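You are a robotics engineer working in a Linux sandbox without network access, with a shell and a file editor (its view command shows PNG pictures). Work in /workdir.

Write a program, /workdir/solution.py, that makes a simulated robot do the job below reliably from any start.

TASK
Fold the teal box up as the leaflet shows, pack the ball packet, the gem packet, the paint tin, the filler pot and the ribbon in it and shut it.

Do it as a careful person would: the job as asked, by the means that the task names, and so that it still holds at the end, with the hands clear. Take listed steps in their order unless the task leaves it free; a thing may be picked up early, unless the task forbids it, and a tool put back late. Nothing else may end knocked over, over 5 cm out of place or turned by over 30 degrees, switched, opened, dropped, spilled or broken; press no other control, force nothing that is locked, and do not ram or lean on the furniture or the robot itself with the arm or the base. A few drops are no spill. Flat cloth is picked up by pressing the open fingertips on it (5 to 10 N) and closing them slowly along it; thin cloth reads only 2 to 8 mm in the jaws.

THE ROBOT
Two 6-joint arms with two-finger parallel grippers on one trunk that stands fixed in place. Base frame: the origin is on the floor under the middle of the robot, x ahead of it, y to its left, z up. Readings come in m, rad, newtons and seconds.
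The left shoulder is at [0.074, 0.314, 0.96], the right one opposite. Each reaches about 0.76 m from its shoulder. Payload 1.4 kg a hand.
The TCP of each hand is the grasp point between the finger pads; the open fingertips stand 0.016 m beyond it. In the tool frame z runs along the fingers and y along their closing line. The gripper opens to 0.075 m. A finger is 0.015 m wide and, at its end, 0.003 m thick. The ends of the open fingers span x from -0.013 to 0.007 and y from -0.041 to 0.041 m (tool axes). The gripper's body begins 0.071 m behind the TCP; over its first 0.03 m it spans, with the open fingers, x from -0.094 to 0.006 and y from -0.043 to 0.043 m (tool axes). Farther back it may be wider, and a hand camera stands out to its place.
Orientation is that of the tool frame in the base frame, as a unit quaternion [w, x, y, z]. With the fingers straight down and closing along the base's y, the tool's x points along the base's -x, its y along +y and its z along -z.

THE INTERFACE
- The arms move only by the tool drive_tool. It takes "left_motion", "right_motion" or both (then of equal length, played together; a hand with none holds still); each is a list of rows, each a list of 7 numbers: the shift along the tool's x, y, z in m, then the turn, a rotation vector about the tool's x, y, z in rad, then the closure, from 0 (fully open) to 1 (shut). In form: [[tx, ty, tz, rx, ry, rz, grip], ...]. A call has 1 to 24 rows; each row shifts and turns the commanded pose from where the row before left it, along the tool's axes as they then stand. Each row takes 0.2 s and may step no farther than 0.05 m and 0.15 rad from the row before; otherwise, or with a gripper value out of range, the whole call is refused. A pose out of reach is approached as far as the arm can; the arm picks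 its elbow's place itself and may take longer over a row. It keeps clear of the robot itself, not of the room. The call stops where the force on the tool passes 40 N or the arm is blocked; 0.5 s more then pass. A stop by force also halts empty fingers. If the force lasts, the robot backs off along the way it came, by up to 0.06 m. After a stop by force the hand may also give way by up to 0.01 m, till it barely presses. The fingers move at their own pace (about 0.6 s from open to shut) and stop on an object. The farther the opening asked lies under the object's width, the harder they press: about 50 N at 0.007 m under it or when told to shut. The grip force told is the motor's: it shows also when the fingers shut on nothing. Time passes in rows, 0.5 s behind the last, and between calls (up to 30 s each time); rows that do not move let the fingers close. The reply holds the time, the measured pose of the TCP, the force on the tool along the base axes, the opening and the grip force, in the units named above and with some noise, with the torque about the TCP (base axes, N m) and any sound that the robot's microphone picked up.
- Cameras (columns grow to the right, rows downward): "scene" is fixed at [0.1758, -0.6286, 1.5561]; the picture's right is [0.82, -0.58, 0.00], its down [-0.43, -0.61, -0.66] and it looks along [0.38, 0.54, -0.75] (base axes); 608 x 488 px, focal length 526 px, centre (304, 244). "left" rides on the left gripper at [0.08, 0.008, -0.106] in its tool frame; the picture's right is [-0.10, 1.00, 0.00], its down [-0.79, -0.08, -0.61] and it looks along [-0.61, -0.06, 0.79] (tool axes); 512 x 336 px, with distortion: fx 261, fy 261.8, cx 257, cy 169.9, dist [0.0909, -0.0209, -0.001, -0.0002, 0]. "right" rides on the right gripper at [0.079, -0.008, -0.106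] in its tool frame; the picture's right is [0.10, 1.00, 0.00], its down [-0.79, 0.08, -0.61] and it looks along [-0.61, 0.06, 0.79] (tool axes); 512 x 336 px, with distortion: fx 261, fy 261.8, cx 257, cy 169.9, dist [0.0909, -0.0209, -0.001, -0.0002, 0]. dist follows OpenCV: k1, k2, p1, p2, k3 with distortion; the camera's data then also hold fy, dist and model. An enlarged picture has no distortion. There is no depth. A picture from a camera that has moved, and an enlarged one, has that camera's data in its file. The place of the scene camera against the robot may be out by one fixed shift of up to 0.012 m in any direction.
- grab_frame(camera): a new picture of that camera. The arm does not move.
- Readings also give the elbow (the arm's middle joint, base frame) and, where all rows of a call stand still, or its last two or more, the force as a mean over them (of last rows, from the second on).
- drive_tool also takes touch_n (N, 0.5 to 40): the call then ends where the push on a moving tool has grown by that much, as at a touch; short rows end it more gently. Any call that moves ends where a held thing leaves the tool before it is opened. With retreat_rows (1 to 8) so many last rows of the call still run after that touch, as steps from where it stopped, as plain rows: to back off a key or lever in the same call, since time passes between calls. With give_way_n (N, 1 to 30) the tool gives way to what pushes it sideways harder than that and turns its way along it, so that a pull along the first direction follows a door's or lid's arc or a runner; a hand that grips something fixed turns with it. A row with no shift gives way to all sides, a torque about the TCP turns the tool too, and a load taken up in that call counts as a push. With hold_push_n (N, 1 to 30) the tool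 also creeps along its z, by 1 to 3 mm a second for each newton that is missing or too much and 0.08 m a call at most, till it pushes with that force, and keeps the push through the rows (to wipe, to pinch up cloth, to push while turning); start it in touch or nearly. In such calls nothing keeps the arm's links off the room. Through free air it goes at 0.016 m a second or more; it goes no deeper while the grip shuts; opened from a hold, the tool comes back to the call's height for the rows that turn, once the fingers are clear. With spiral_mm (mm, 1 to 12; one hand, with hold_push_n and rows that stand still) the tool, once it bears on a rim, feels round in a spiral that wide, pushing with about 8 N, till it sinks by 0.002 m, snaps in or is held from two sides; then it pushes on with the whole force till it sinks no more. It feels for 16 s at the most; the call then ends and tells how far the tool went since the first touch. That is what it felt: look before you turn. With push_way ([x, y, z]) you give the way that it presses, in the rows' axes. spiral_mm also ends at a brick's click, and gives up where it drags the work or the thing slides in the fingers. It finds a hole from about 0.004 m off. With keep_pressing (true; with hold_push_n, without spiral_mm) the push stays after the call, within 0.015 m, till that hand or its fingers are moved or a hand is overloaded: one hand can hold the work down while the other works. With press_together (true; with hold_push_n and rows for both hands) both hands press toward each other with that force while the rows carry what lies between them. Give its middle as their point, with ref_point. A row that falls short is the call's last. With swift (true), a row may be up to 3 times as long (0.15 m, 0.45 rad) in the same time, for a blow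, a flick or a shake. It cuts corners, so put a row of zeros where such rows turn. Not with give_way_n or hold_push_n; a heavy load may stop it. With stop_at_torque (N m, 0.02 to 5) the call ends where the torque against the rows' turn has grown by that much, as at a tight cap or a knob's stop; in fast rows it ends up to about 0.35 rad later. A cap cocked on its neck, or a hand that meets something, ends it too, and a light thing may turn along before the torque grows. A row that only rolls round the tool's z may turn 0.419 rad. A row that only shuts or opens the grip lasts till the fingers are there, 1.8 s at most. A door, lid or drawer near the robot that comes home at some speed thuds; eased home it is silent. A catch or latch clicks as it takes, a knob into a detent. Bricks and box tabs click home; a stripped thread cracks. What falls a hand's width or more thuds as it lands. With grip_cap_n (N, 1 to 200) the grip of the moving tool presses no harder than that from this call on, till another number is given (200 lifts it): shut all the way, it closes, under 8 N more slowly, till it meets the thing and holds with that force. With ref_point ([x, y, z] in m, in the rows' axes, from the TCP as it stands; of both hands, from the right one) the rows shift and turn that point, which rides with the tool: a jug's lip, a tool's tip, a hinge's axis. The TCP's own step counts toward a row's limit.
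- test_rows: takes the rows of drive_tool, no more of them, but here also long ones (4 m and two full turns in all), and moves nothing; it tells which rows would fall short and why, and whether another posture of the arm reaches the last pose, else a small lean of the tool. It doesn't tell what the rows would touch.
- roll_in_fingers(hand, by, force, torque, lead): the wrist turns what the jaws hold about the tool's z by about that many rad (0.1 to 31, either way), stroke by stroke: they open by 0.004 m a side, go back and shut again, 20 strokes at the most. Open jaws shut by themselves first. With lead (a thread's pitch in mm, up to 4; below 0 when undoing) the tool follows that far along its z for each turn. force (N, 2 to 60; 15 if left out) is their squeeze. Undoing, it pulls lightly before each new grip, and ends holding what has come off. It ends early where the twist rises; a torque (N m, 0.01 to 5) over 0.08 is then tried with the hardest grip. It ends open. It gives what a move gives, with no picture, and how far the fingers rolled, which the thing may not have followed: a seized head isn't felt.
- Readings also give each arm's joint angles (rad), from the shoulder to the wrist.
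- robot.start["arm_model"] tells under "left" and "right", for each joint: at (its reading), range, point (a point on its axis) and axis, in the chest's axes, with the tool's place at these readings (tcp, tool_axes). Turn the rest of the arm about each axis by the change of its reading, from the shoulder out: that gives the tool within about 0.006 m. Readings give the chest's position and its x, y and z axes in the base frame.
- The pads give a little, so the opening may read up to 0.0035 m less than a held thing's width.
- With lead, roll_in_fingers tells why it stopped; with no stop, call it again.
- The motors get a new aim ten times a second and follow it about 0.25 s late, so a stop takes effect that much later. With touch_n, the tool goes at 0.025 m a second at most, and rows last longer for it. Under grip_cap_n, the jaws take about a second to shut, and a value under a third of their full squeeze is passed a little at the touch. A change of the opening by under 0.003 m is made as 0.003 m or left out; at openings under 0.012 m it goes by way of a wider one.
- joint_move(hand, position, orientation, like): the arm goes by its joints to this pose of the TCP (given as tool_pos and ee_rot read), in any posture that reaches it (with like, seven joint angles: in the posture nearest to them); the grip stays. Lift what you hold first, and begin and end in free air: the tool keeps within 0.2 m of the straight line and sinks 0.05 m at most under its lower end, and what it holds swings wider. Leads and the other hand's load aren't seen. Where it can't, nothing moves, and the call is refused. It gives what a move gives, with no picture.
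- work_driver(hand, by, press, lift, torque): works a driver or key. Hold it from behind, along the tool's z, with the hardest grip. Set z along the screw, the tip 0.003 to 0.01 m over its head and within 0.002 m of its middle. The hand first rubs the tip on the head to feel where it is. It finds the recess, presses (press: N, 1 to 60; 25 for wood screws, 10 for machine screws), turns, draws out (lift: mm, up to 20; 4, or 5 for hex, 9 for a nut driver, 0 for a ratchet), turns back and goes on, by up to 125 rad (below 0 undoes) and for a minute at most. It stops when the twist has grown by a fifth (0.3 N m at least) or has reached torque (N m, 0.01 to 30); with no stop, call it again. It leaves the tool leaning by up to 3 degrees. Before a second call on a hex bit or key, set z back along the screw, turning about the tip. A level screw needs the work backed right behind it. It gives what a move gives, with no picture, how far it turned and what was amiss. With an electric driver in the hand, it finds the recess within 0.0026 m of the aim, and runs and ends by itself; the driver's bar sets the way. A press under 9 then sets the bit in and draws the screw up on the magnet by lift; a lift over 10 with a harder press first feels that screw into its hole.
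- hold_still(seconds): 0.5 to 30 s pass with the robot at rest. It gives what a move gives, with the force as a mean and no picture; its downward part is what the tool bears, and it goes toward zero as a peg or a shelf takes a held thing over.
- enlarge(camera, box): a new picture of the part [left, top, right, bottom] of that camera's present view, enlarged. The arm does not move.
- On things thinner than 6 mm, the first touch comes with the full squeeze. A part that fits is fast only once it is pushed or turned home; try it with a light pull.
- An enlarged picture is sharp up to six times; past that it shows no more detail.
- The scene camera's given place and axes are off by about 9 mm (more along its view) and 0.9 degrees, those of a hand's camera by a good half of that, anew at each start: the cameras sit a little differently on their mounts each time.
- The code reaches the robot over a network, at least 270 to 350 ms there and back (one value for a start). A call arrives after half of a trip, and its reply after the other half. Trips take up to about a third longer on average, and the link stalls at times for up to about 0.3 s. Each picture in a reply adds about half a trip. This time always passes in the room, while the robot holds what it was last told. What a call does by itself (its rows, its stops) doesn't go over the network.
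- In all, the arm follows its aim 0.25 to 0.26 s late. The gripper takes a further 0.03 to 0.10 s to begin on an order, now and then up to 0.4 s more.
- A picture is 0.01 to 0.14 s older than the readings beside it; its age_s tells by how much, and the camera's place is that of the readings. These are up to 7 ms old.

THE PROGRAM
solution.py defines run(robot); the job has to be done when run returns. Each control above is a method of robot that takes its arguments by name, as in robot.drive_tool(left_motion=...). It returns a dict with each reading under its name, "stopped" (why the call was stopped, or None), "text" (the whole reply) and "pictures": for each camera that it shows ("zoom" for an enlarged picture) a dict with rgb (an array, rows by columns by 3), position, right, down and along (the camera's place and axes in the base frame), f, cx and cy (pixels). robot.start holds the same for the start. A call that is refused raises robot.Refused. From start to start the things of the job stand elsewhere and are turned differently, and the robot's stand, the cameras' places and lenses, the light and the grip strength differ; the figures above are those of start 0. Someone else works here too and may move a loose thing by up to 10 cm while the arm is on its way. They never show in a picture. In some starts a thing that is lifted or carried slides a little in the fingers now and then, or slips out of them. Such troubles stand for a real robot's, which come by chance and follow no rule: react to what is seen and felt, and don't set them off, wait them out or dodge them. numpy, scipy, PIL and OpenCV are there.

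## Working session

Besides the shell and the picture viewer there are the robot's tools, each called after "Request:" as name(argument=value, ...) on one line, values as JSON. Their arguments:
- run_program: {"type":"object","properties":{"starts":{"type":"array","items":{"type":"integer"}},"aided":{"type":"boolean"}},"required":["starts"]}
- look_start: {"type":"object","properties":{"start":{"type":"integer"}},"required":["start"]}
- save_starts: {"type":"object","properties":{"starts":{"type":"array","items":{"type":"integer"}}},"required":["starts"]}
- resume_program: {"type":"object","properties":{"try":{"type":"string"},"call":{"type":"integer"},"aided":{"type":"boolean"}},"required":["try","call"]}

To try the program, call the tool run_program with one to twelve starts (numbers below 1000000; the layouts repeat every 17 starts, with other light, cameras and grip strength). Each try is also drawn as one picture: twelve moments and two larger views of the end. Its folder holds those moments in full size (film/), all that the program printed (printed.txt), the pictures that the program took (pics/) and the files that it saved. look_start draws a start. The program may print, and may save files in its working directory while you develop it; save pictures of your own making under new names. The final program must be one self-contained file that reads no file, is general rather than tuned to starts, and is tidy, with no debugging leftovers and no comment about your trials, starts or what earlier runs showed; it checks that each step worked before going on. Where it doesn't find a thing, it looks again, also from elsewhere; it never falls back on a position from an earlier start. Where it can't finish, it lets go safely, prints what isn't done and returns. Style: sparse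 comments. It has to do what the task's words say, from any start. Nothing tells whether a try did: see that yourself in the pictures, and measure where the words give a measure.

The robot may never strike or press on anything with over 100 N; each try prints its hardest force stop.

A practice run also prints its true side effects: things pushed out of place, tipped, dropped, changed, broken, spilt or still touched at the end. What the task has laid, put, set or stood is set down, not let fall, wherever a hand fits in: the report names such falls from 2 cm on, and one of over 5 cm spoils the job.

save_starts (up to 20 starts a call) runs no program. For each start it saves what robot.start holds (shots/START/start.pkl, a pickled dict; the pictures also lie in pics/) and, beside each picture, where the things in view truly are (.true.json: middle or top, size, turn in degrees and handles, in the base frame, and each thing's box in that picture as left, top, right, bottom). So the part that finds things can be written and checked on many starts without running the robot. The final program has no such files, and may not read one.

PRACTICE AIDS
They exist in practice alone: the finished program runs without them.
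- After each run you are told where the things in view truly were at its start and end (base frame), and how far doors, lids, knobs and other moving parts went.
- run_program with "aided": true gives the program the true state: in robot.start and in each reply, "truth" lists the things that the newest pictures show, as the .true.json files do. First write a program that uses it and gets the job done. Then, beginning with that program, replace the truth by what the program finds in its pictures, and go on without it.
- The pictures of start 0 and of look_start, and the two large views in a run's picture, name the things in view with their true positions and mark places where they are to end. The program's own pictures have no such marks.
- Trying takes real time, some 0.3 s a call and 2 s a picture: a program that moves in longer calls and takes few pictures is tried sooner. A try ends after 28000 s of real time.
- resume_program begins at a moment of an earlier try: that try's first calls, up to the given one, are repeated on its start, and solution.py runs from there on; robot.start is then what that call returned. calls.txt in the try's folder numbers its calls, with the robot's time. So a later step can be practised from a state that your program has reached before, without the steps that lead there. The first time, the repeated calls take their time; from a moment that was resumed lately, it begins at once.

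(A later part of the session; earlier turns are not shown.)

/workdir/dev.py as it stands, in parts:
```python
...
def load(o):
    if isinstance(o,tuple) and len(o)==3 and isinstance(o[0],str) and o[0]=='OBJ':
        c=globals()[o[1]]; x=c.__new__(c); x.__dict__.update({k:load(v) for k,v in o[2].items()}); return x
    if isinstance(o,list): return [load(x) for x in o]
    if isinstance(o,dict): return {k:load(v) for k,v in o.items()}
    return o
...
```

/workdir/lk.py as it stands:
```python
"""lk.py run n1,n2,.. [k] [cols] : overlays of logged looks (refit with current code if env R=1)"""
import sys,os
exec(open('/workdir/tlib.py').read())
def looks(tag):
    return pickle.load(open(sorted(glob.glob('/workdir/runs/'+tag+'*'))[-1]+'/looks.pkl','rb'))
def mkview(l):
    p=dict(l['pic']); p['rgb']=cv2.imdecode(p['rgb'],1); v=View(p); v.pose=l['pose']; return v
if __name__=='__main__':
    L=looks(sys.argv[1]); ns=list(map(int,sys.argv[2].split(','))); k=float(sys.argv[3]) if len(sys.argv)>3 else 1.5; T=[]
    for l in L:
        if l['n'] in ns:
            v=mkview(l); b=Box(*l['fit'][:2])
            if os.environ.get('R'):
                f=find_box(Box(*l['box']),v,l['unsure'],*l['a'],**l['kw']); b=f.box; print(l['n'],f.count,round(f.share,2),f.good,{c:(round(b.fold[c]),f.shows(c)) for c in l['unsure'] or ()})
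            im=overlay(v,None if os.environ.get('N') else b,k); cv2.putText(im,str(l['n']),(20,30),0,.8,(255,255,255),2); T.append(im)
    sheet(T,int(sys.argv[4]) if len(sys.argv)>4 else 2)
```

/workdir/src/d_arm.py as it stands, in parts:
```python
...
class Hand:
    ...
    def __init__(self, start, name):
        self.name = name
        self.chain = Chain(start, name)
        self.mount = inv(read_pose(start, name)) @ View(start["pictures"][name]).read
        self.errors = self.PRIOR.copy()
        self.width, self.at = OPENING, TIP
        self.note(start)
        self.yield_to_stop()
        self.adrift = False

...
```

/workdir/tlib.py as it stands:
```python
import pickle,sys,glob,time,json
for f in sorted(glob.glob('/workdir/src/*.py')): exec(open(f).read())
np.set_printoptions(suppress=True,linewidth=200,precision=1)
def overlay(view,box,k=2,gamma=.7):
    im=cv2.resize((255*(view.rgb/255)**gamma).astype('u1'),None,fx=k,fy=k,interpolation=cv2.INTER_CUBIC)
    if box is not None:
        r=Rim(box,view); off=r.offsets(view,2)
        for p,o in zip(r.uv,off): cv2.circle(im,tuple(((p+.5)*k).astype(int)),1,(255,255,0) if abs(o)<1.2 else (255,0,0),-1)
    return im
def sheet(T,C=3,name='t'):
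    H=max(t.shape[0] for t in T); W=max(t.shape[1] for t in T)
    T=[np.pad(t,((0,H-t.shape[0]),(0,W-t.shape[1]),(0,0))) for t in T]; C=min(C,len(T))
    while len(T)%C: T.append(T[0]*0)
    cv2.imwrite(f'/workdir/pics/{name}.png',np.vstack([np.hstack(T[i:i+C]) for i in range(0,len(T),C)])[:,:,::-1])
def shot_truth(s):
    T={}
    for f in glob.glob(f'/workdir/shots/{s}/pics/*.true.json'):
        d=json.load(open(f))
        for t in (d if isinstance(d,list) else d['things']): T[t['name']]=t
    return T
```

```bash
cd /workdir && for f in old/dev_ear.py old/dev_front.py old/dev_lid.py old/dev_shut.py old/exp.py; do echo "#### $f"; cat $f; done
```

```text
#### old/dev_ear.py
def hold(g,h,p,z,cam,press=12):
    B=g.box().pose; R=aim(B[:3,:3]@unit(z),B[:3,:3]@unit(cam)); p=apply(B,np.r_[p,CARD/2])
    corners=np.array([[.007,0,TIP],[-.013,0,TIP]]); at=corners[np.argmin((corners@R.T)[:,2])]
    g.move(h,[tipT(R,p+Z*.09,at)],grip=1,v=.25,w=1.2,grip_cap_n=200)
    g.move(h,[tipT(R,p+Z*.008,at)],fix=1); g.move(h,tipT(R,p-Z*.004,at),v=.03)
    g.move(h,tipT(R,p,at),F=-press*Z,at=at); g.say('hold',h,B)
def unhold(g,h,up=.09):
    T=g.want[h]; g.move(h,T,at=g.at[h]); g.move(h,frame(None,Z*up)@T)
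def ear(g,side,end,goal=150,h='right',rho=.046,z=.032,wait=8,tilt=20,lead=0):
    box=g.box(); B=box.pose; name=f'{side} {end} ear'
    s=1 if side=='far' else -1; e=1 if end=='front' else -1
    t=tilt*RAD if s>0 else 0
    R=aim([-s*np.cos(t),-e*np.sin(t),0],Y*e*s); G=tipT(R,np.array([s*(.0815+z),e*(.0835+rho),0]),[-.003,0,TIP])
    def hand(b,a=87*RAD): return box.folded({side:a,name:b*RAD}).frames()[name]@G
    def say(tag):
        b=g.T['teal box']; E=inv(g.want[h])@g.pose(h)
        print(' ',tag,'err',E[:3,3]*1e3,rotvec(E[:3,:3])/RAD,'w %.1f'%(g.r[h+'_gripper_width']*1e3),g.r[h+'_gripper_force'],b['centre'],b['yaw'],b['tilt'],g.seen.get(side),g.seen.get(name))
    b0=box.fold[name]/RAD; T=hand(b0,box.fold[side]); T[:3,:3]=hand(b0+lead)[:3,:3]; w=.04; b0+=lead
    g.move(h,T@frame(None,[0,0,-.06]),grip=1-w/.075,v=.25,w=1.2,grip_cap_n=200); g.move(h,T,fix=1); say('start')
    g.move(h,T,grip=.8); T=hand(b0); g.move(h,T,grip=1); g.move(h,T); say('shut')
    for bs in np.array_split(np.linspace(b0,goal,19),3):
        g.move(h,[hand(b) for b in bs],v=.05); say('b%d'%bs[-1])
    g.r=g.robot.hold_still(seconds=wait); g.upd(g.r); say('held'); g.zoom(T[:3,3],.12,'ear')
    g.move(h,[hand(b) for b in np.linspace(goal,90,8)],v=.05); say('back')
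    T=hand(90); g.move(h,T,grip=.65); g.move(h,T@frame(None,[0,0,-.07])); g.snap('scene'); say('up #%d'%g.n)
#### old/dev_front.py
def allsay(g,tag,h):
    b=g.T['teal box']; E=inv(g.want[h])@g.pose(h)
    print(' ',tag,'#%d'%g.n,h,'err',E[:3,3]*1e3,'w %.1f'%(g.r[h+'_gripper_width']*1e3),g.r[h+'_gripper_force'],g.r[h+'_ft_force'],b['centre'],b['yaw'],b['tilt'],{k:v for k,v in g.seen.items() if abs(v)>.9 and 'front e' not in k and k not in ('near','far')})
def take_side(g,h,side,y,tilt,cam):
    box=g.box(); s=1 if side=='far' else -1; t=tilt*RAD
    G=tipT(aim([-s*np.cos(t),np.sin(t),0],cam),np.array([s*(.0815+.028),y,0]),[-.003,0,TIP])
    T=box.frames()[side]@G
    g.move(h,T@frame(None,[0,0,-.045]),grip=.5,v=.25,w=1.2,grip_cap_n=200); g.move(h,T,fix=1); g.move(h,T,grip=1)
    T=box.folded({side:89*RAD}).frames()[side]@G; g.move(h,T); allsay(g,'took',h)
    return inv(box.pose)@T
def side_hand(B,x,y,z,tau,w,finger):
    R=B[:3,:3]@aim([0,-np.sin(tau*RAD),-np.cos(tau*RAD)],-X); s=np.sign(R[:,1]@B[:3,1])*(1 if finger=='B' else -1)
    return tipT(R,apply(B,[x,y,z]),[-.003,s*w/2,TIP])
def front(g,goal):
    G=take_side(g,'right','near',-.03,30,-Y); B=g.box().pose; h='left'
    up=B@about(np.array([0,-.0865,-.0014]),X*9*RAD)
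    g.move('right',up@G,v=.05,fix=1); allsay(g,'pitched','right')
    w=.05; x=-.01
    g.move(h,side_hand(B,x,.27,.09,40,w,'B'),grip=1-w/.075,v=.25,w=1.2)
    g.move(h,[side_hand(B,x,.215,.025,45,.075,'B')],grip=0,fix=1)
    g.move(h,[side_hand(B,x,.195,.008,45,.075,'B'),side_hand(B,x,.172,.008,45,.075,'B')],v=.05); allsay(g,'under',h); g.zoom(apply(B,[0,.1,0]),.16)
    g.move('right',B@G,v=.05,fix=1); allsay(g,'down','right')
    for part in([(20,.080,45),(35,.070,45),(50,.06,40)],[(65,.048,35),(80,.042,25),(92,.04,20)]):
        g.move(h,[side_hand(B,x,.0865+r*np.cos(a*RAD)+.0014,r*np.sin(a*RAD),t,.075,'B') for a,r,t in part],v=.06); allsay(g,'a%d'%part[-1][0],h)
    g.r=g.robot.hold_still(seconds=6); g.zoom(apply(B,[0,.1,0]),.16)
    g.move(h,[side_hand(B,x,.125,.045,30,.075,'B'),side_hand(B,x,.20,.14,30,.075,'B')]); allsay(g,'off',h)
    B=Box(*goal).pose; g.move('right',B@G,v=.05,fix=1); g.snap('scene'); allsay(g,'moved','right')
    return G
def roll_over(g,x=-.01,r=.043):
    h='left'; box=g.box(); B=box.pose
    def hand(a,top,inner,tau,w=None,back=0):
        F=Box(0,0,0,dict(front=a*RAD,top=top*RAD,inner=inner*RAD)).frames(np.eye(4))['inner']
        p=apply(F,[0,.1465+r,-.0014-back]); p[1]+=.003*np.clip((100-top-inner)/20,0,1)
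        w=w or min(.056,(.089-p[1])/np.cos(tau*RAD))
        return side_hand(B,x,p[1],p[2],tau,w,'A'),float(1-w/.075)
    a0=box.fold['front']/RAD
    T,gr=hand(a0,0,0,50,.056,.03); g.move(h,[frame(None,Z*.05)@T,T],grip=gr,fix=1)
    for part,F in (([(a0,0,0,45,.056),(60,5,5,35,.056),(80,12,12,25,.056),(85,30,13,22,.056),(85,50,13,20,.056)],2),([(85,70,13,20,.056),(86,88,13,18,.056)],4),([(87,88,25,15),(88,88,40,10)],7)):
        P=[hand(*p) for p in part]; g.move(h,[p[0] for p in P],grip=[p[1] for p in P],v=.04,F=-F*Z); allsay(g,str(part[-1]),h)
    def down(z,w,tau=0,y=.088): return side_hand(B,x,y,z,tau,w,'B')
    g.move(h,down(.02,.04,5),grip=1-.04/.075,F=-7*Z,v=.03); allsay(g,'z20',h)
    g.move(h,down(.008,.034),grip=1-.034/.075,F=-4*Z,v=.03,fix=2); allsay(g,'z8',h)
    for w in(.026,.02,.014,.009,.005):
        g.move(h,[down(.008,w)]*2,grip=1-w/.075,v=.03); allsay(g,'w%d'%(w*1e3),h)
    g.move(h,down(.004,.009),v=.03,F=-20*Z); allsay(g,'push',h)
    T=down(.008,.009)
    g.move(h,[T]*4,grip=1); allsay(g,'clamp',h)
    g.move(h,T,grip=.3); allsay(g,'open',h); g.move(h,frame(None,Z*.1)@T); allsay(g,'up',h);g.zoom(apply(B,[0,.08,0.04]),.13)
#### old/dev_lid.py
def take_front(g,h,x,tilt,cam):
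    B=g.box().pose; t=tilt*RAD
    T=B@tipT(aim([np.sin(t),0,-np.cos(t)],cam),np.array([x,.083,.03]),[-.003,0,TIP])
    g.move(h,T@frame(None,[0,0,-.07]),grip=.5,v=.25,w=1.2,grip_cap_n=200); g.move(h,T,fix=1); g.move(h,[T]*5,grip=1,grip_cap_n=25); allsay(g,'took front',h)
    return T
def raise_back(g):
    h='right'; box=g.box()
    G=tipT(aim(Y,-X),np.array([0,-.3024-.025,0]),[-.003,0,TIP])
    def hand(a,f): return box.folded(dict(back=a*RAD,flap=f*RAD)).frames()['flap']@G
    f=box.fold['flap']/RAD; T=hand(0,f)
    g.move(h,T@frame(None,[0,0,-.06]),grip=.6,v=.25,w=1.2); g.move(h,T,fix=1); g.move(h,T,grip=1)
    g.move(h,[hand(a,f) for a in np.linspace(0,75,12)],v=.1); allsay(g,'back up',h); g.r=g.robot.hold_still(seconds=4)
    g.move(h,[hand(a,f) for a in np.linspace(75,35,6)],v=.1); T=hand(35,f)
    g.move(h,T,grip=.6); g.move(h,T@frame(None,[0,0,-.06])); g.move(h,frame(None,Z*.08)@g.want[h]); g.snap('scene'); allsay(g,'let go',h)
def shut(g,TL,l=.135):
    h='right'; box=g.box(); B=box.pose
    def hand(a,b,tau,off=0):
        F=box.folded(dict(back=a*RAD,lid=b*RAD)).frames()['lid']
        R=B[:3,:3]@aim([0,np.sin(tau*RAD),-np.cos(tau*RAD)],-X)
        return tipT(R,apply(F,[0,-.1397-l,-.003-off]),[-.003,0,TIP])
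    a=box.fold['back']/RAD; T=hand(a,0,72,.012)
    g.move(h,[frame(None,Z*.1)@T@frame(None,[0,0,-.11]),T@frame(None,[0,0,-.11])],grip=1,v=.25,w=1.2); g.move(h,T,v=.08); allsay(g,'behind',h)
    for part in([(45,0,72),(60,0,68),(75,0,60),(90,0,55)],[(90,15,50),(90,30,40),(90,45,30),(90,60,25)]):
        g.move(h,[hand(*p) for p in part],v=.08); allsay(g,str(part[-1]),h); g.zoom(apply(B,[0,0,.08]),.18)
    g.move('left',TL,grip=.6); g.move('left',TL@frame(None,[0,0,-.08]));g.move('left',frame(None,[0,.12,.05])@g.want['left'])
    for part,F in(([(90,70,20),(90,78,15)],0),([(90,85,10),(90,90,10)],2),([(90,90,10)]*2,8),([(90,90,10)]*2,20)):
        g.move(h,[hand(*p) for p in part],v=.04,F=-F*Z); allsay(g,str(part[-1]),h)
    g.r=g.robot.hold_still(seconds=8); g.zoom(apply(B,[0,0,.08]),.18)
    g.move(h,hand(90,90,10)); g.move(h,hand(90,90,10,.12)); g.move(h,frame(None,[-.05,0.1,0.05])@g.want[h]); g.zoom(apply(B,[0,0,.08]),.18); allsay(g,'off',h)
    g.r=g.robot.hold_still(seconds=20); g.zoom(apply(B,[0,0,.08]),.18); allsay(g,'later',h)

def tip_over(g,G,y,angle,wait=0):
    B=g.box().pose; h='right'; sg=-np.sign(y)
    P=[B@about(np.array([0,y,-.0014]),X*sg*a*RAD)@G for a in np.linspace(0,angle,13)]
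    g.move(h,P[:7],v=.1); allsay(g,'half',h); g.move(h,P[7:],v=.1); allsay(g,'tipped',h); g.zoom(apply(B,[0,y,.05]),.2)
    if wait: g.r=g.robot.hold_still(seconds=wait)
    g.move(h,P[::-1],v=.1); g.snap('scene'); allsay(g,'down',h)
def let_go(g,h):
    T=g.want[h]; g.move(h,T,grip=.6); g.move(h,T@frame(None,[0,0,-.06])); g.move(h,frame(None,Z*.08)@g.want[h])
#### old/dev_shut.py
def lid_hand(box,a,b,t,depth=.022,off=0,w=.075):
    B=box.pose; F=box.folded(dict(back=a*RAD,lid=b*RAD)).frames()['lid']
    R=B[:3,:3]@aim([0,np.sin(t*RAD),-np.cos(t*RAD)],-X); s=-np.sign(R[:,1]@B[:3,1])
    if a+b<90-t: p=apply(F,[0,-.3024-.001,-.0014])+depth*R[:,2]
    else: p=apply(F,[0,-.3024+depth,-.0014])
    return tipT(R,p+s*off*R[:,1],[-.003,s*w/2,TIP])
def steady(g,t=60,w=.012,press=10,x=-.045):
    h='left'; B=g.box().pose
    def H(y,z): return side_hand(B,x,y,z,t,w,'B')
    g.move(h,H(.13,.11),grip=1-w/.075,v=.25,w=1.2); g.move(h,H(.10,.051),fix=2)
    g.move(h,H(.087,.051),v=.03,fix=1); allsay(g,'touch',h)
    g.move(h,H(.087,.042),v=.03); g.move(h,H(.087,.044),F=-press*Z); allsay(g,'steady',h); g.zoom(apply(B,[0,.08,.04]),.1)
def tuck_hand(box,b,t,phi,lever=.024,x=.01):
    B=box.pose; F=box.folded(dict(back=89*RAD,lid=b*RAD,flap=phi*RAD)).frames()
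    R=B[:3,:3]@aim([0,np.sin(t*RAD),-np.cos(t*RAD)],-X); s=-np.sign(R[:,1]@B[:3,1])
    a=apply(F['flap'],[x,-.3024-lever,-.0014]); n=F['lid'][:3,2]; p=apply(F['lid'],[x,-.25,-.0014]); d=s*R[:,1]
    w=((p-a)@n)/(d@n)
    return tipT(R,a+d*w,[-.003,s*w/2,TIP]),w
def shut(g):
    h='right'; box=g.box(); B=box.pose; a=box.fold['back']/RAD
    T=lid_hand(box,a,0,35,off=.015)
    g.move(h,[T@frame(None,[0,0,-.06])],grip=0,v=.25,w=1.2); g.move(h,T,v=.08,fix=1); allsay(g,'behind',h)
    for part in([(35,0,35),(45,0,35),(55,0,35),(65,0,35),(75,0,35),(88,0,35),(89,10,35),(89,20,35)],[(89,35,25,.03),(89,45,12,.035),(89,55,0,.04)]):
        g.move(h,[lid_hand(box,*p) for p in part],v=.08); allsay(g,str(part[-1]),h)
    for p in [(62,0,95),(66,-3,108),(71,-6,114),(75,-8,114),(79,-8,110)]:
        T,w=tuck_hand(box,*p); g.move(h,[T]*2,grip=1-w/.075,v=.04,fix=2); g.zoom(apply(B,[0,0.04,.04]),.12); allsay(g,str(p)+'%.3f'%w,h)
    if g.seen['lid']<75.5: return
    T=lid_hand(box,89,80,15,.065); g.move(h,T,grip=0,v=.04); allsay(g,'80',h)
    for part,F in(([(89,85,15,.06)],0),([(90,90,15,.06)],2),([(90,90,15,.06)]*2,8),([(90,90,15,.06)]*2,20)):
        g.move(h,[lid_hand(box,*p) for p in part],v=.05,F=-F*Z); g.zoom(apply(B,[0,0.04,.04]),.12); allsay(g,str(part[-1]),h)
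    g.r=g.robot.hold_still(seconds=8)
    T=lid_hand(box,90,90,15,.06); g.move(h,T); g.move(h,frame(None,Z*.09)@T); g.zoom(apply(B,[0,0,.08]),.18); allsay(g,'off',h)
    T=g.want['left']; g.move('left',T); g.move('left',T@frame(None,[0,0,-.05]))
    g.r=g.robot.hold_still(seconds=20); g.zoom(apply(B,[0,0,.08]),.18); allsay(g,'later',h)
#### old/exp.py
@quiet
def run(robot):
    g=Rig(robot); g.snap('scene'); h='right'
    g.move(h,[tipT(aim(-Z,-X),np.array([.35,-.2,.93])),tipT(aim(-Z,-X),np.array([.40,-.33,.93]))],v=.2); g.snap('scene')
    g.T['teal box back wall']=dict(now=27); box=g.box(); B=box.pose
    G=tipT(aim(Y,-X),np.array([0,-.3024-.022,0]),[-.003,0,TIP])
    def hand(f): return box.folded(dict(flap=f*RAD)).frames()['flap']@G
    T=hand(93); g.move(h,T@frame(None,[0,0,-.04]),grip=.6); g.move(h,T,fix=1); g.move(h,T,grip=1)
    g.move(h,[hand(f) for f in np.linspace(93,35,7)],v=.05); g.r=robot.hold_still(seconds=4); g.snap('scene'); allsay(g,'twisted',h)
    g.move(h,[hand(f) for f in np.linspace(35,65,4)],v=.05); T=hand(65); g.move(h,T,grip=.6); g.move(h,T@frame(None,[0,0,-.05])); g.snap('scene'); allsay(g,'free',h)
    g.T['teal box back wall']=dict(now=27)
    steady(g); g.snap('scene')
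    box=g.box(); B=box.pose; a=box.fold['back']/RAD
    T=lid_hand(box,a,0,35,off=.015)
    g.move(h,[T@frame(None,[0,0,-.06])],grip=0,v=.25,w=1.2); g.move(h,T,v=.08,fix=1); allsay(g,'behind',h)
    for part in([(35,0,35),(45,0,35),(55,0,35),(65,0,35),(75,0,35),(88,0,35),(89,10,35),(89,20,35)],[(89,35,30,.025),(89,45,22,.03),(89,55,12,.032),(89,62,5,.035)]):
        g.move(h,[lid_hand(box,*p) for p in part],v=.08,fix=1); allsay(g,str(part[-1]),h)
    for p in [(62,0,70,.032),(63,-4,85,.028),(65,-6,100,.026),(68,-8,112,.025),(73,-8,114,.024),(77,-10,112,.02)]:
        T,w=tuck_hand(box,*p); g.move(h,[T]*2,grip=1-w/.075,v=.04,fix=2); g.zoom(apply(B,[0,0.04,.04]),.12); allsay(g,str(p)+'%.3f'%w,h)
    if g.seen['lid']<75.5: return
    for p in [(89,79,-5,.052),(89,81,10,.052),(89,86,15,.052),(90,90,15,.052),(90,92,15,.052)]:
        g.move(h,lid_hand(box,*p),grip=0,v=.04,fix=1); g.zoom(apply(B,[0,0.04,.04]),.12); allsay(g,str(p),h)
    g.r=g.robot.hold_still(seconds=15)
    g.move(h,frame(None,Z*.09)@g.want[h],v=.03); g.zoom(apply(B,[0,0,.08]),.18); allsay(g,'off',h)
    T=g.want['left']; g.move('left',T); g.move('left',T@frame(None,[0,0,-.05]))
    for i in range(2): g.r=g.robot.hold_still(seconds=20); g.zoom(apply(B,[0,0,.08]),.18); allsay(g,'later',h)
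```

```bash
cd /workdir
cat /tmp/g.py /tmp/e.py; python3 - <<'E'
exec(open('/workdir/tlib.py').read())
for s in range(17):
    T=shot_truth(s)
    if s==0: print({k:{a:b for a,b in v.items() if a!='box'} for k,v in T.items() if not k.startswith('teal box ')})
    b=T['teal box']; k=T.get('kit board',{}); l=[v for n,v in T.items() if 'leaflet' in n]
    print(s,b['centre'][:2],round(b['yaw']%360-180),'board',k.get('centre'),k.get('yaw'),'ball',T.get('ball packet',{}).get('centre'),'rib',T.get('ribbon',{}).get('centre'),'leaf',[(x['centre'],x['yaw']) for x in l][:1])
E
```

```text
exec(open('/workdir/lk.py').read().split("if __name__")[0])
src=open('/workdir/dev.py').read(); exec(src[src.index('def load'):src.index('class Spy')])
T=[];G=[]
for s in(0,3,5,12):
    J=load(pickle.load(open(f'runs/055_start{s}/state1.pkl','rb'))[2]); h=J.hands[1]; e=h.errors
    V=[mkview(l) for l in looks(f'055_start{s}') if l['cam']=='right' and l['n']<27]
    im=np.median([v.rgb for v in V],0).astype('u1'); v=V[0]; v.pose=h.mount@frame(rot(e[12:15]),e[9:12])
    big=cv2.resize(im[110:190,160:360],None,fx=4,fy=4,interpolation=cv2.INTER_CUBIC)
    for P in [(xx,yy,.016) for xx in(-.003,.003) for yy in(-.0405,-.0375,.0375,.0405)]:
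        u=v.project(np.array(P)); cv2.circle(big,tuple(((u-[160,110]+.5)*4).astype(int)),2,(255,0,0),-1)
    g=(255*J.ground.blocked[::-1,::-1]).astype('u1'); g=cv2.cvtColor(cv2.resize(g,None,fx=2.6,fy=2.6,interpolation=0),cv2.COLOR_GRAY2RGB)
    T+=[big,g]; print(s,J.flat_spot())
sheet(T,2)
exec(open('/workdir/tlib.py').read())
np.set_printoptions(precision=2)
class R: pass
r=R(); r.start=pickle.load(open('shots/7/start.pkl','rb')); j=Job(r)
for h in j.hands:
    for y0 in ((-.11,-.2,-.39) if h.name=='right' else (-.17,-.21)):
        print(h.name,y0,np.array([h.ease(tool([*l,-1],heading(c*RAD),np.array([x,y0+y,TABLE+z]))) for x,y,z,c,*l in j.STUDIES[h.name]]))
    print(h.ease(tool(-Z,-X,np.array(j.PARKS[h.name]))))
for s in range(17):
    t=shot_truth(s)['teal box']; j.box=Box(lying(*t['centre'][:2],(t['yaw']-180)*RAD)); t0=time.time()
    side,site=j.side_site(['far','near']); p=Pinch(j.box,side,*site)
    print(s,side,site,[np.array([j.right.ease(*k) if isinstance(k,tuple) else j.right.ease(k) for k in p.key_poses(a)]) for a in(33,)],j.right.easiest((36,33,30,27,24),p.key_poses,.03),'%.2f'%(time.time()-t0))
for x in(.385,.41,.45):
    j.box=Box(lying(x,-.17,0))
    for sd in SIDES:
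        side,site=j.side_site([sd]); p=Pinch(j.box,side,*site); print(x,side,site,np.array([j.right.ease(*k) if isinstance(k,tuple) else j.right.ease(k) for k in p.key_poses(33)]))
{'teal box': {'name': 'teal box', 'centre': [0.507, -0.121, 0.741], 'size': [0.163, 0.173, 0.003], 'yaw': 179.0, 'tilt': 0, 'foot_top_z': [0.74, 0.743]}, 'ball packet': {'name': 'ball packet', 'centre': [0.526, 0.318, 0.758], 'size': [0.058, 0.04, 0.021], 'yaw': 34.0, 'tilt': 0, 'foot_top_z': [0.748, 0.769]}, 'gem packet': {'name': 'gem packet', 'centre': [0.605, 0.275, 0.757], 'size': [0.046, 0.034, 0.018], 'yaw': 34.0, 'tilt': 0, 'foot_top_z': [0.748, 0.766]}, 'paint tin': {'name': 'paint tin', 'centre': [0.586, 0.161, 0.758], 'size': [0.045, 0.045, 0.021], 'yaw': 34.0, 'tilt': 0, 'foot_top_z': [0.748, 0.769]}, 'filler pot': {'name': 'filler pot', 'centre': [0.652, 0.206, 0.758], 'size': [0.048, 0.048, 0.021], 'yaw': 34.0, 'tilt': 0, 'foot_top_z': [0.748, 0.769]}, 'ribbon': {'name': 'ribbon', 'centre': [0.539, 0.23, 0.757], 'size': [0.044, 0.044, 0.018], 'yaw': 34.0, 'tilt': 0, 'foot_top_z': [0.748, 0.766]}}
0 [0.507, -0.121] -1 board None None ball [0.526, 0.318, 0.758] rib [0.539, 0.23, 0.757] leaf []
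1 [0.382, -0.198] -10 board None None ball [0.508, 0.204, 0.758] rib [0.427, 0.167, 0.757] leaf []
2 [0.464, -0.191] -18 board None None ball [0.401, 0.279, 0.758] rib [0.432, 0.195, 0.757] leaf []
3 [0.424, -0.391] -19 board None None ball [0.439, 0.04, 0.758] rib [0.512, 0.092, 0.757] leaf []
4 [0.4, -0.189] -28 board None None ball [0.481, 0.148, 0.758] rib [0.567, 0.171, 0.757] leaf []
5 [0.358, -0.183] -4 board None None ball [0.39, 0.312, 0.758] rib [0.357, 0.229, 0.757] leaf []
6 [0.405, -0.108] -28 board None None ball [0.474, 0.279, 0.758] rib [0.541, 0.219, 0.757] leaf []
7 [0.4, -0.177] -7 board None None ball [0.422, 0.274, 0.758] rib [0.483, 0.208, 0.757] leaf []
8 [0.463, -0.165] 12 board None None ball [0.442, 0.184, 0.758] rib [0.511, 0.128, 0.757] leaf []
9 [0.48, -0.189] -12 board None None ball [0.686, 0.229, 0.758] rib [0.599, 0.249, 0.757] leaf []
10 [0.379, -0.173] 18 board None None ball [0.435, 0.218, 0.758] rib [0.52, 0.19, 0.757] leaf []
11 [0.367, -0.236] -23 board None None ball [0.462, 0.123, 0.758] rib [0.423, 0.203, 0.757] leaf []
12 [0.503, -0.131] -11 board None None ball [0.491, 0.269, 0.758] rib [0.547, 0.199, 0.757] leaf []
13 [0.465, -0.131] -23 board None None ball [0.428, 0.271, 0.758] rib [0.496, 0.212, 0.757] leaf []
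14 [0.4, -0.221] -4 board None None ball [0.499, 0.128, 0.758] rib [0.473, 0.213, 0.757] leaf []
15 [0.363, -0.133] 16 board None None ball [0.441, 0.253, 0.758] rib [0.529, 0.266, 0.757] leaf []
16 [0.497, -0.162] -16 board None None ball [0.517, 0.183, 0.758] rib [0.454, 0.246, 0.757] leaf []
```

```bash
cd /workdir && python3 - <<'E'
exec(open('/workdir/tlib.py').read())
T=[]
for s in (3,1,4,11,14,0):
    st=pickle.load(open(f'shots/{s}/start.pkl','rb')); im=np.asarray(st['pictures']['scene']['rgb'],'u1').copy(); cv2.putText(im,str(s),(20,30),0,.8,(255,255,255),2); T.append(im)
sheet(T,3)
E
```

```text
(no output)
```

View /workdir/pics/t.png

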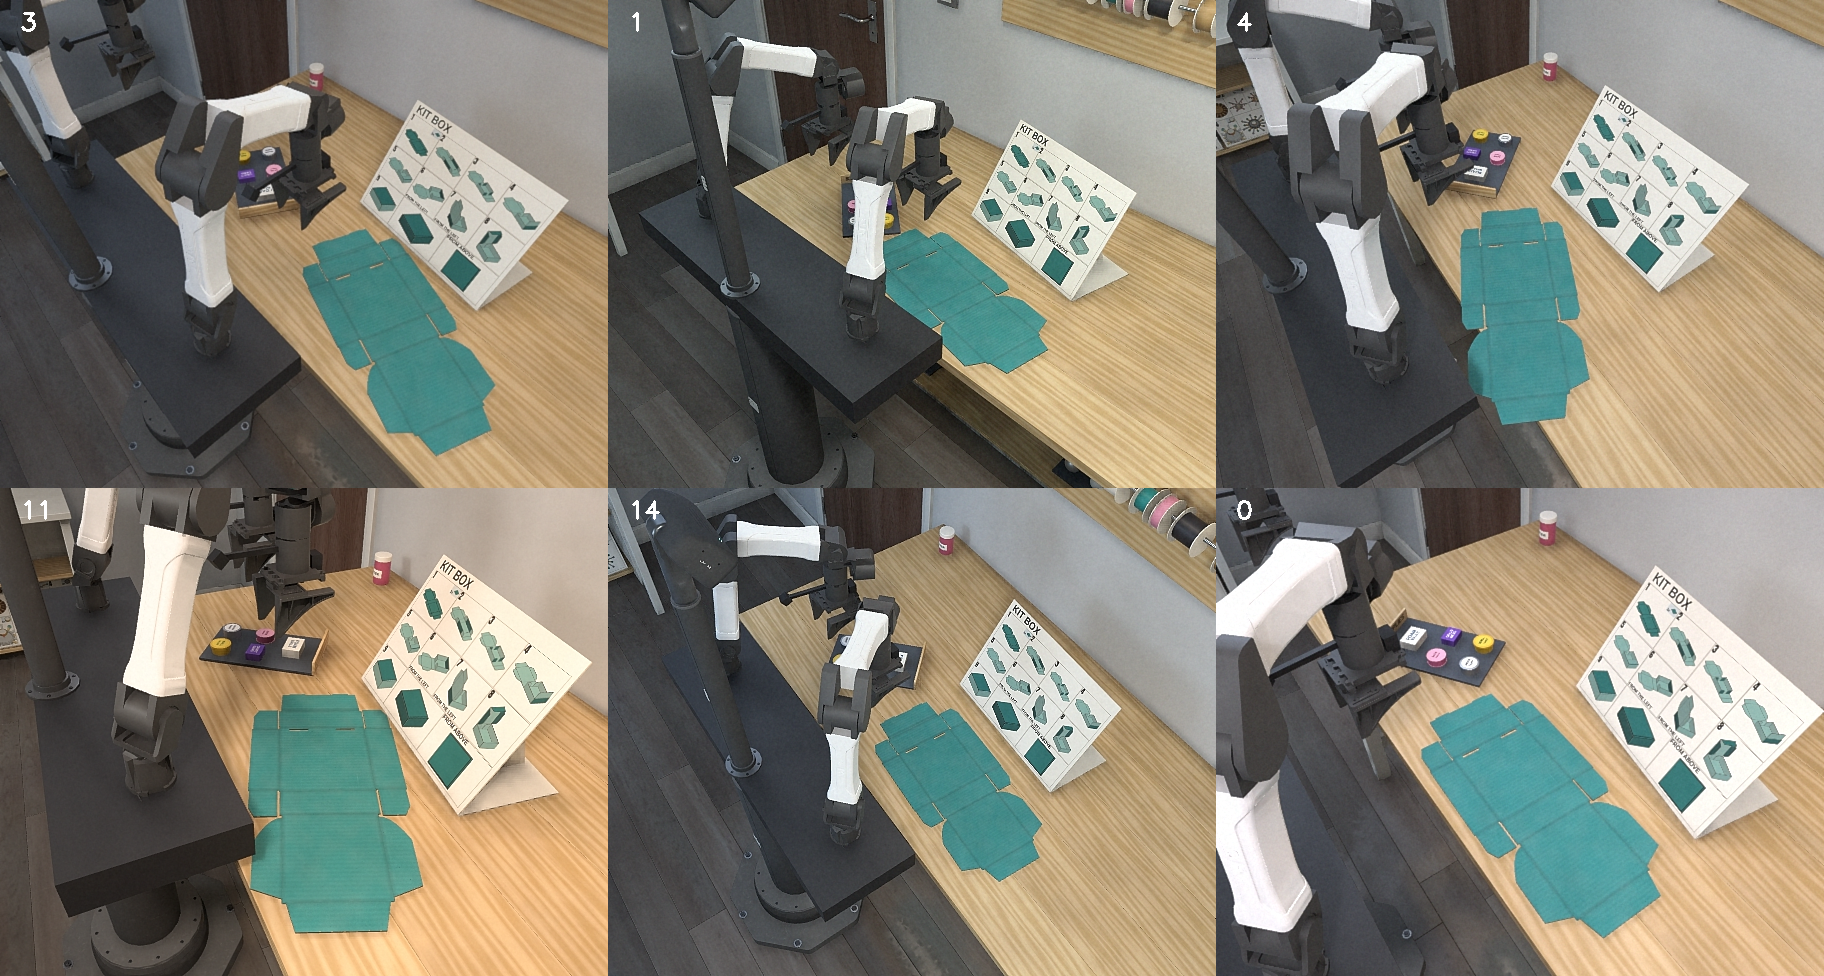

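```bash
cd /workdir && for r in 045 041 040; do echo "## $r"; f=$(ls runs/${r}_start7/*.py | head -1); awk '/^def run/{p=1} p' $f | head -24; done; grep -n "def front" -A3 runs/038_start7/solution.py | head; grep -n "near.*-.03\|take_side" runs/040_start7/solution.py | head -5
```

```text
## 045
def run(robot):
    g=Rig(robot); g.snap('scene'); h='right'
    g.move(h,frame(None,Z*.06)@g.want[h])
    G=take_side(g,h,'near',0.,-22,-Y)
    g.move(h,Box(.42,-.08,0).pose@G,v=.05,fix=1); g.snap('scene')
    tip_over(g,G,-.0865,88); let_go(g,h); g.snap('scene'); allsay(g,'rest',h)
    g.r=robot.hold_still(seconds=10); g.snap('scene'); allsay(g,'rest',h)
    box=g.box(); a=box.fold['back']; R=aim(-Z,-Y)
    def P(a,z=0): return tipT(R,apply(box.folded(dict(back=a)).frames()['lid'],[0,-.235,.0014+z]),[.007,0,TIP])
    g.move(h,[P(a,.06),P(a,.01)],grip=1)
    for i in range(2):
        g.move(h,[P(x) for x in np.linspace(a,0,6)],v=.08); g.move(h,P(0),F=-10*Z); allsay(g,'flat',h); g.r=robot.hold_still(seconds=10)
        g.move(h,P(0)); g.move(h,[P(x,.01) for x in np.linspace(0,a,6)],v=.08); g.snap('scene'); allsay(g,'rest',h)
## 041
def run(robot):
    g=Rig(robot); g.snap('scene'); h='left'; B=g.box().pose
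    R=B[:3,:3]@aim(-Z,-Y*.0-X)
    def T(z): return tipT(R,apply(B,[-.01,.081,z]),[-.003,0,TIP])
    g.move(h,T(.08),grip=1); g.move(h,T(.062),fix=2); g.move(h,T(.052),v=.03); allsay(g,'on',h)
    for f in (5,10,20,30):
        g.move(h,[T(.055)]*2,F=-f*Z); allsay(g,'f%d'%f,h)
    g.move(h,T(.055)); g.move(h,T(.12)); allsay(g,'up',h)
    h='right'; P=g.pose(h); g.move(h,P,grip=.6); g.move(h,P@frame(None,[0,0,-.07]))
    g.move('left',frame(aim(-Z,-X),[.35,.2,.9]))
    g.move(h,frame(aim(B[:3,:3]@[0,.2,-1],-B[:3,1]),apply(B,[0,-.02,.085]))); g.snap('right'); g.snap('right',box=[130,30,380,230]); allsay(g,'end',h)
## 040
def run(robot):
    g=Rig(robot); g.snap('scene')
    roll_over(g)
500:def front(g,goal):
501-    G=take_side(g,'right','near',-.03,30,-Y); B=g.box().pose; h='left'
502-    up=B@about(np.array([0,-.0865,-.0014]),X*9*RAD)
503-    g.move('right',up@G,v=.05,fix=1); allsay(g,'pitched','right')
490:def take_side(g,h,side,y,tilt,cam):
501:    G=take_side(g,'right','near',-.03,30,-Y); B=g.box().pose; h='left'
```

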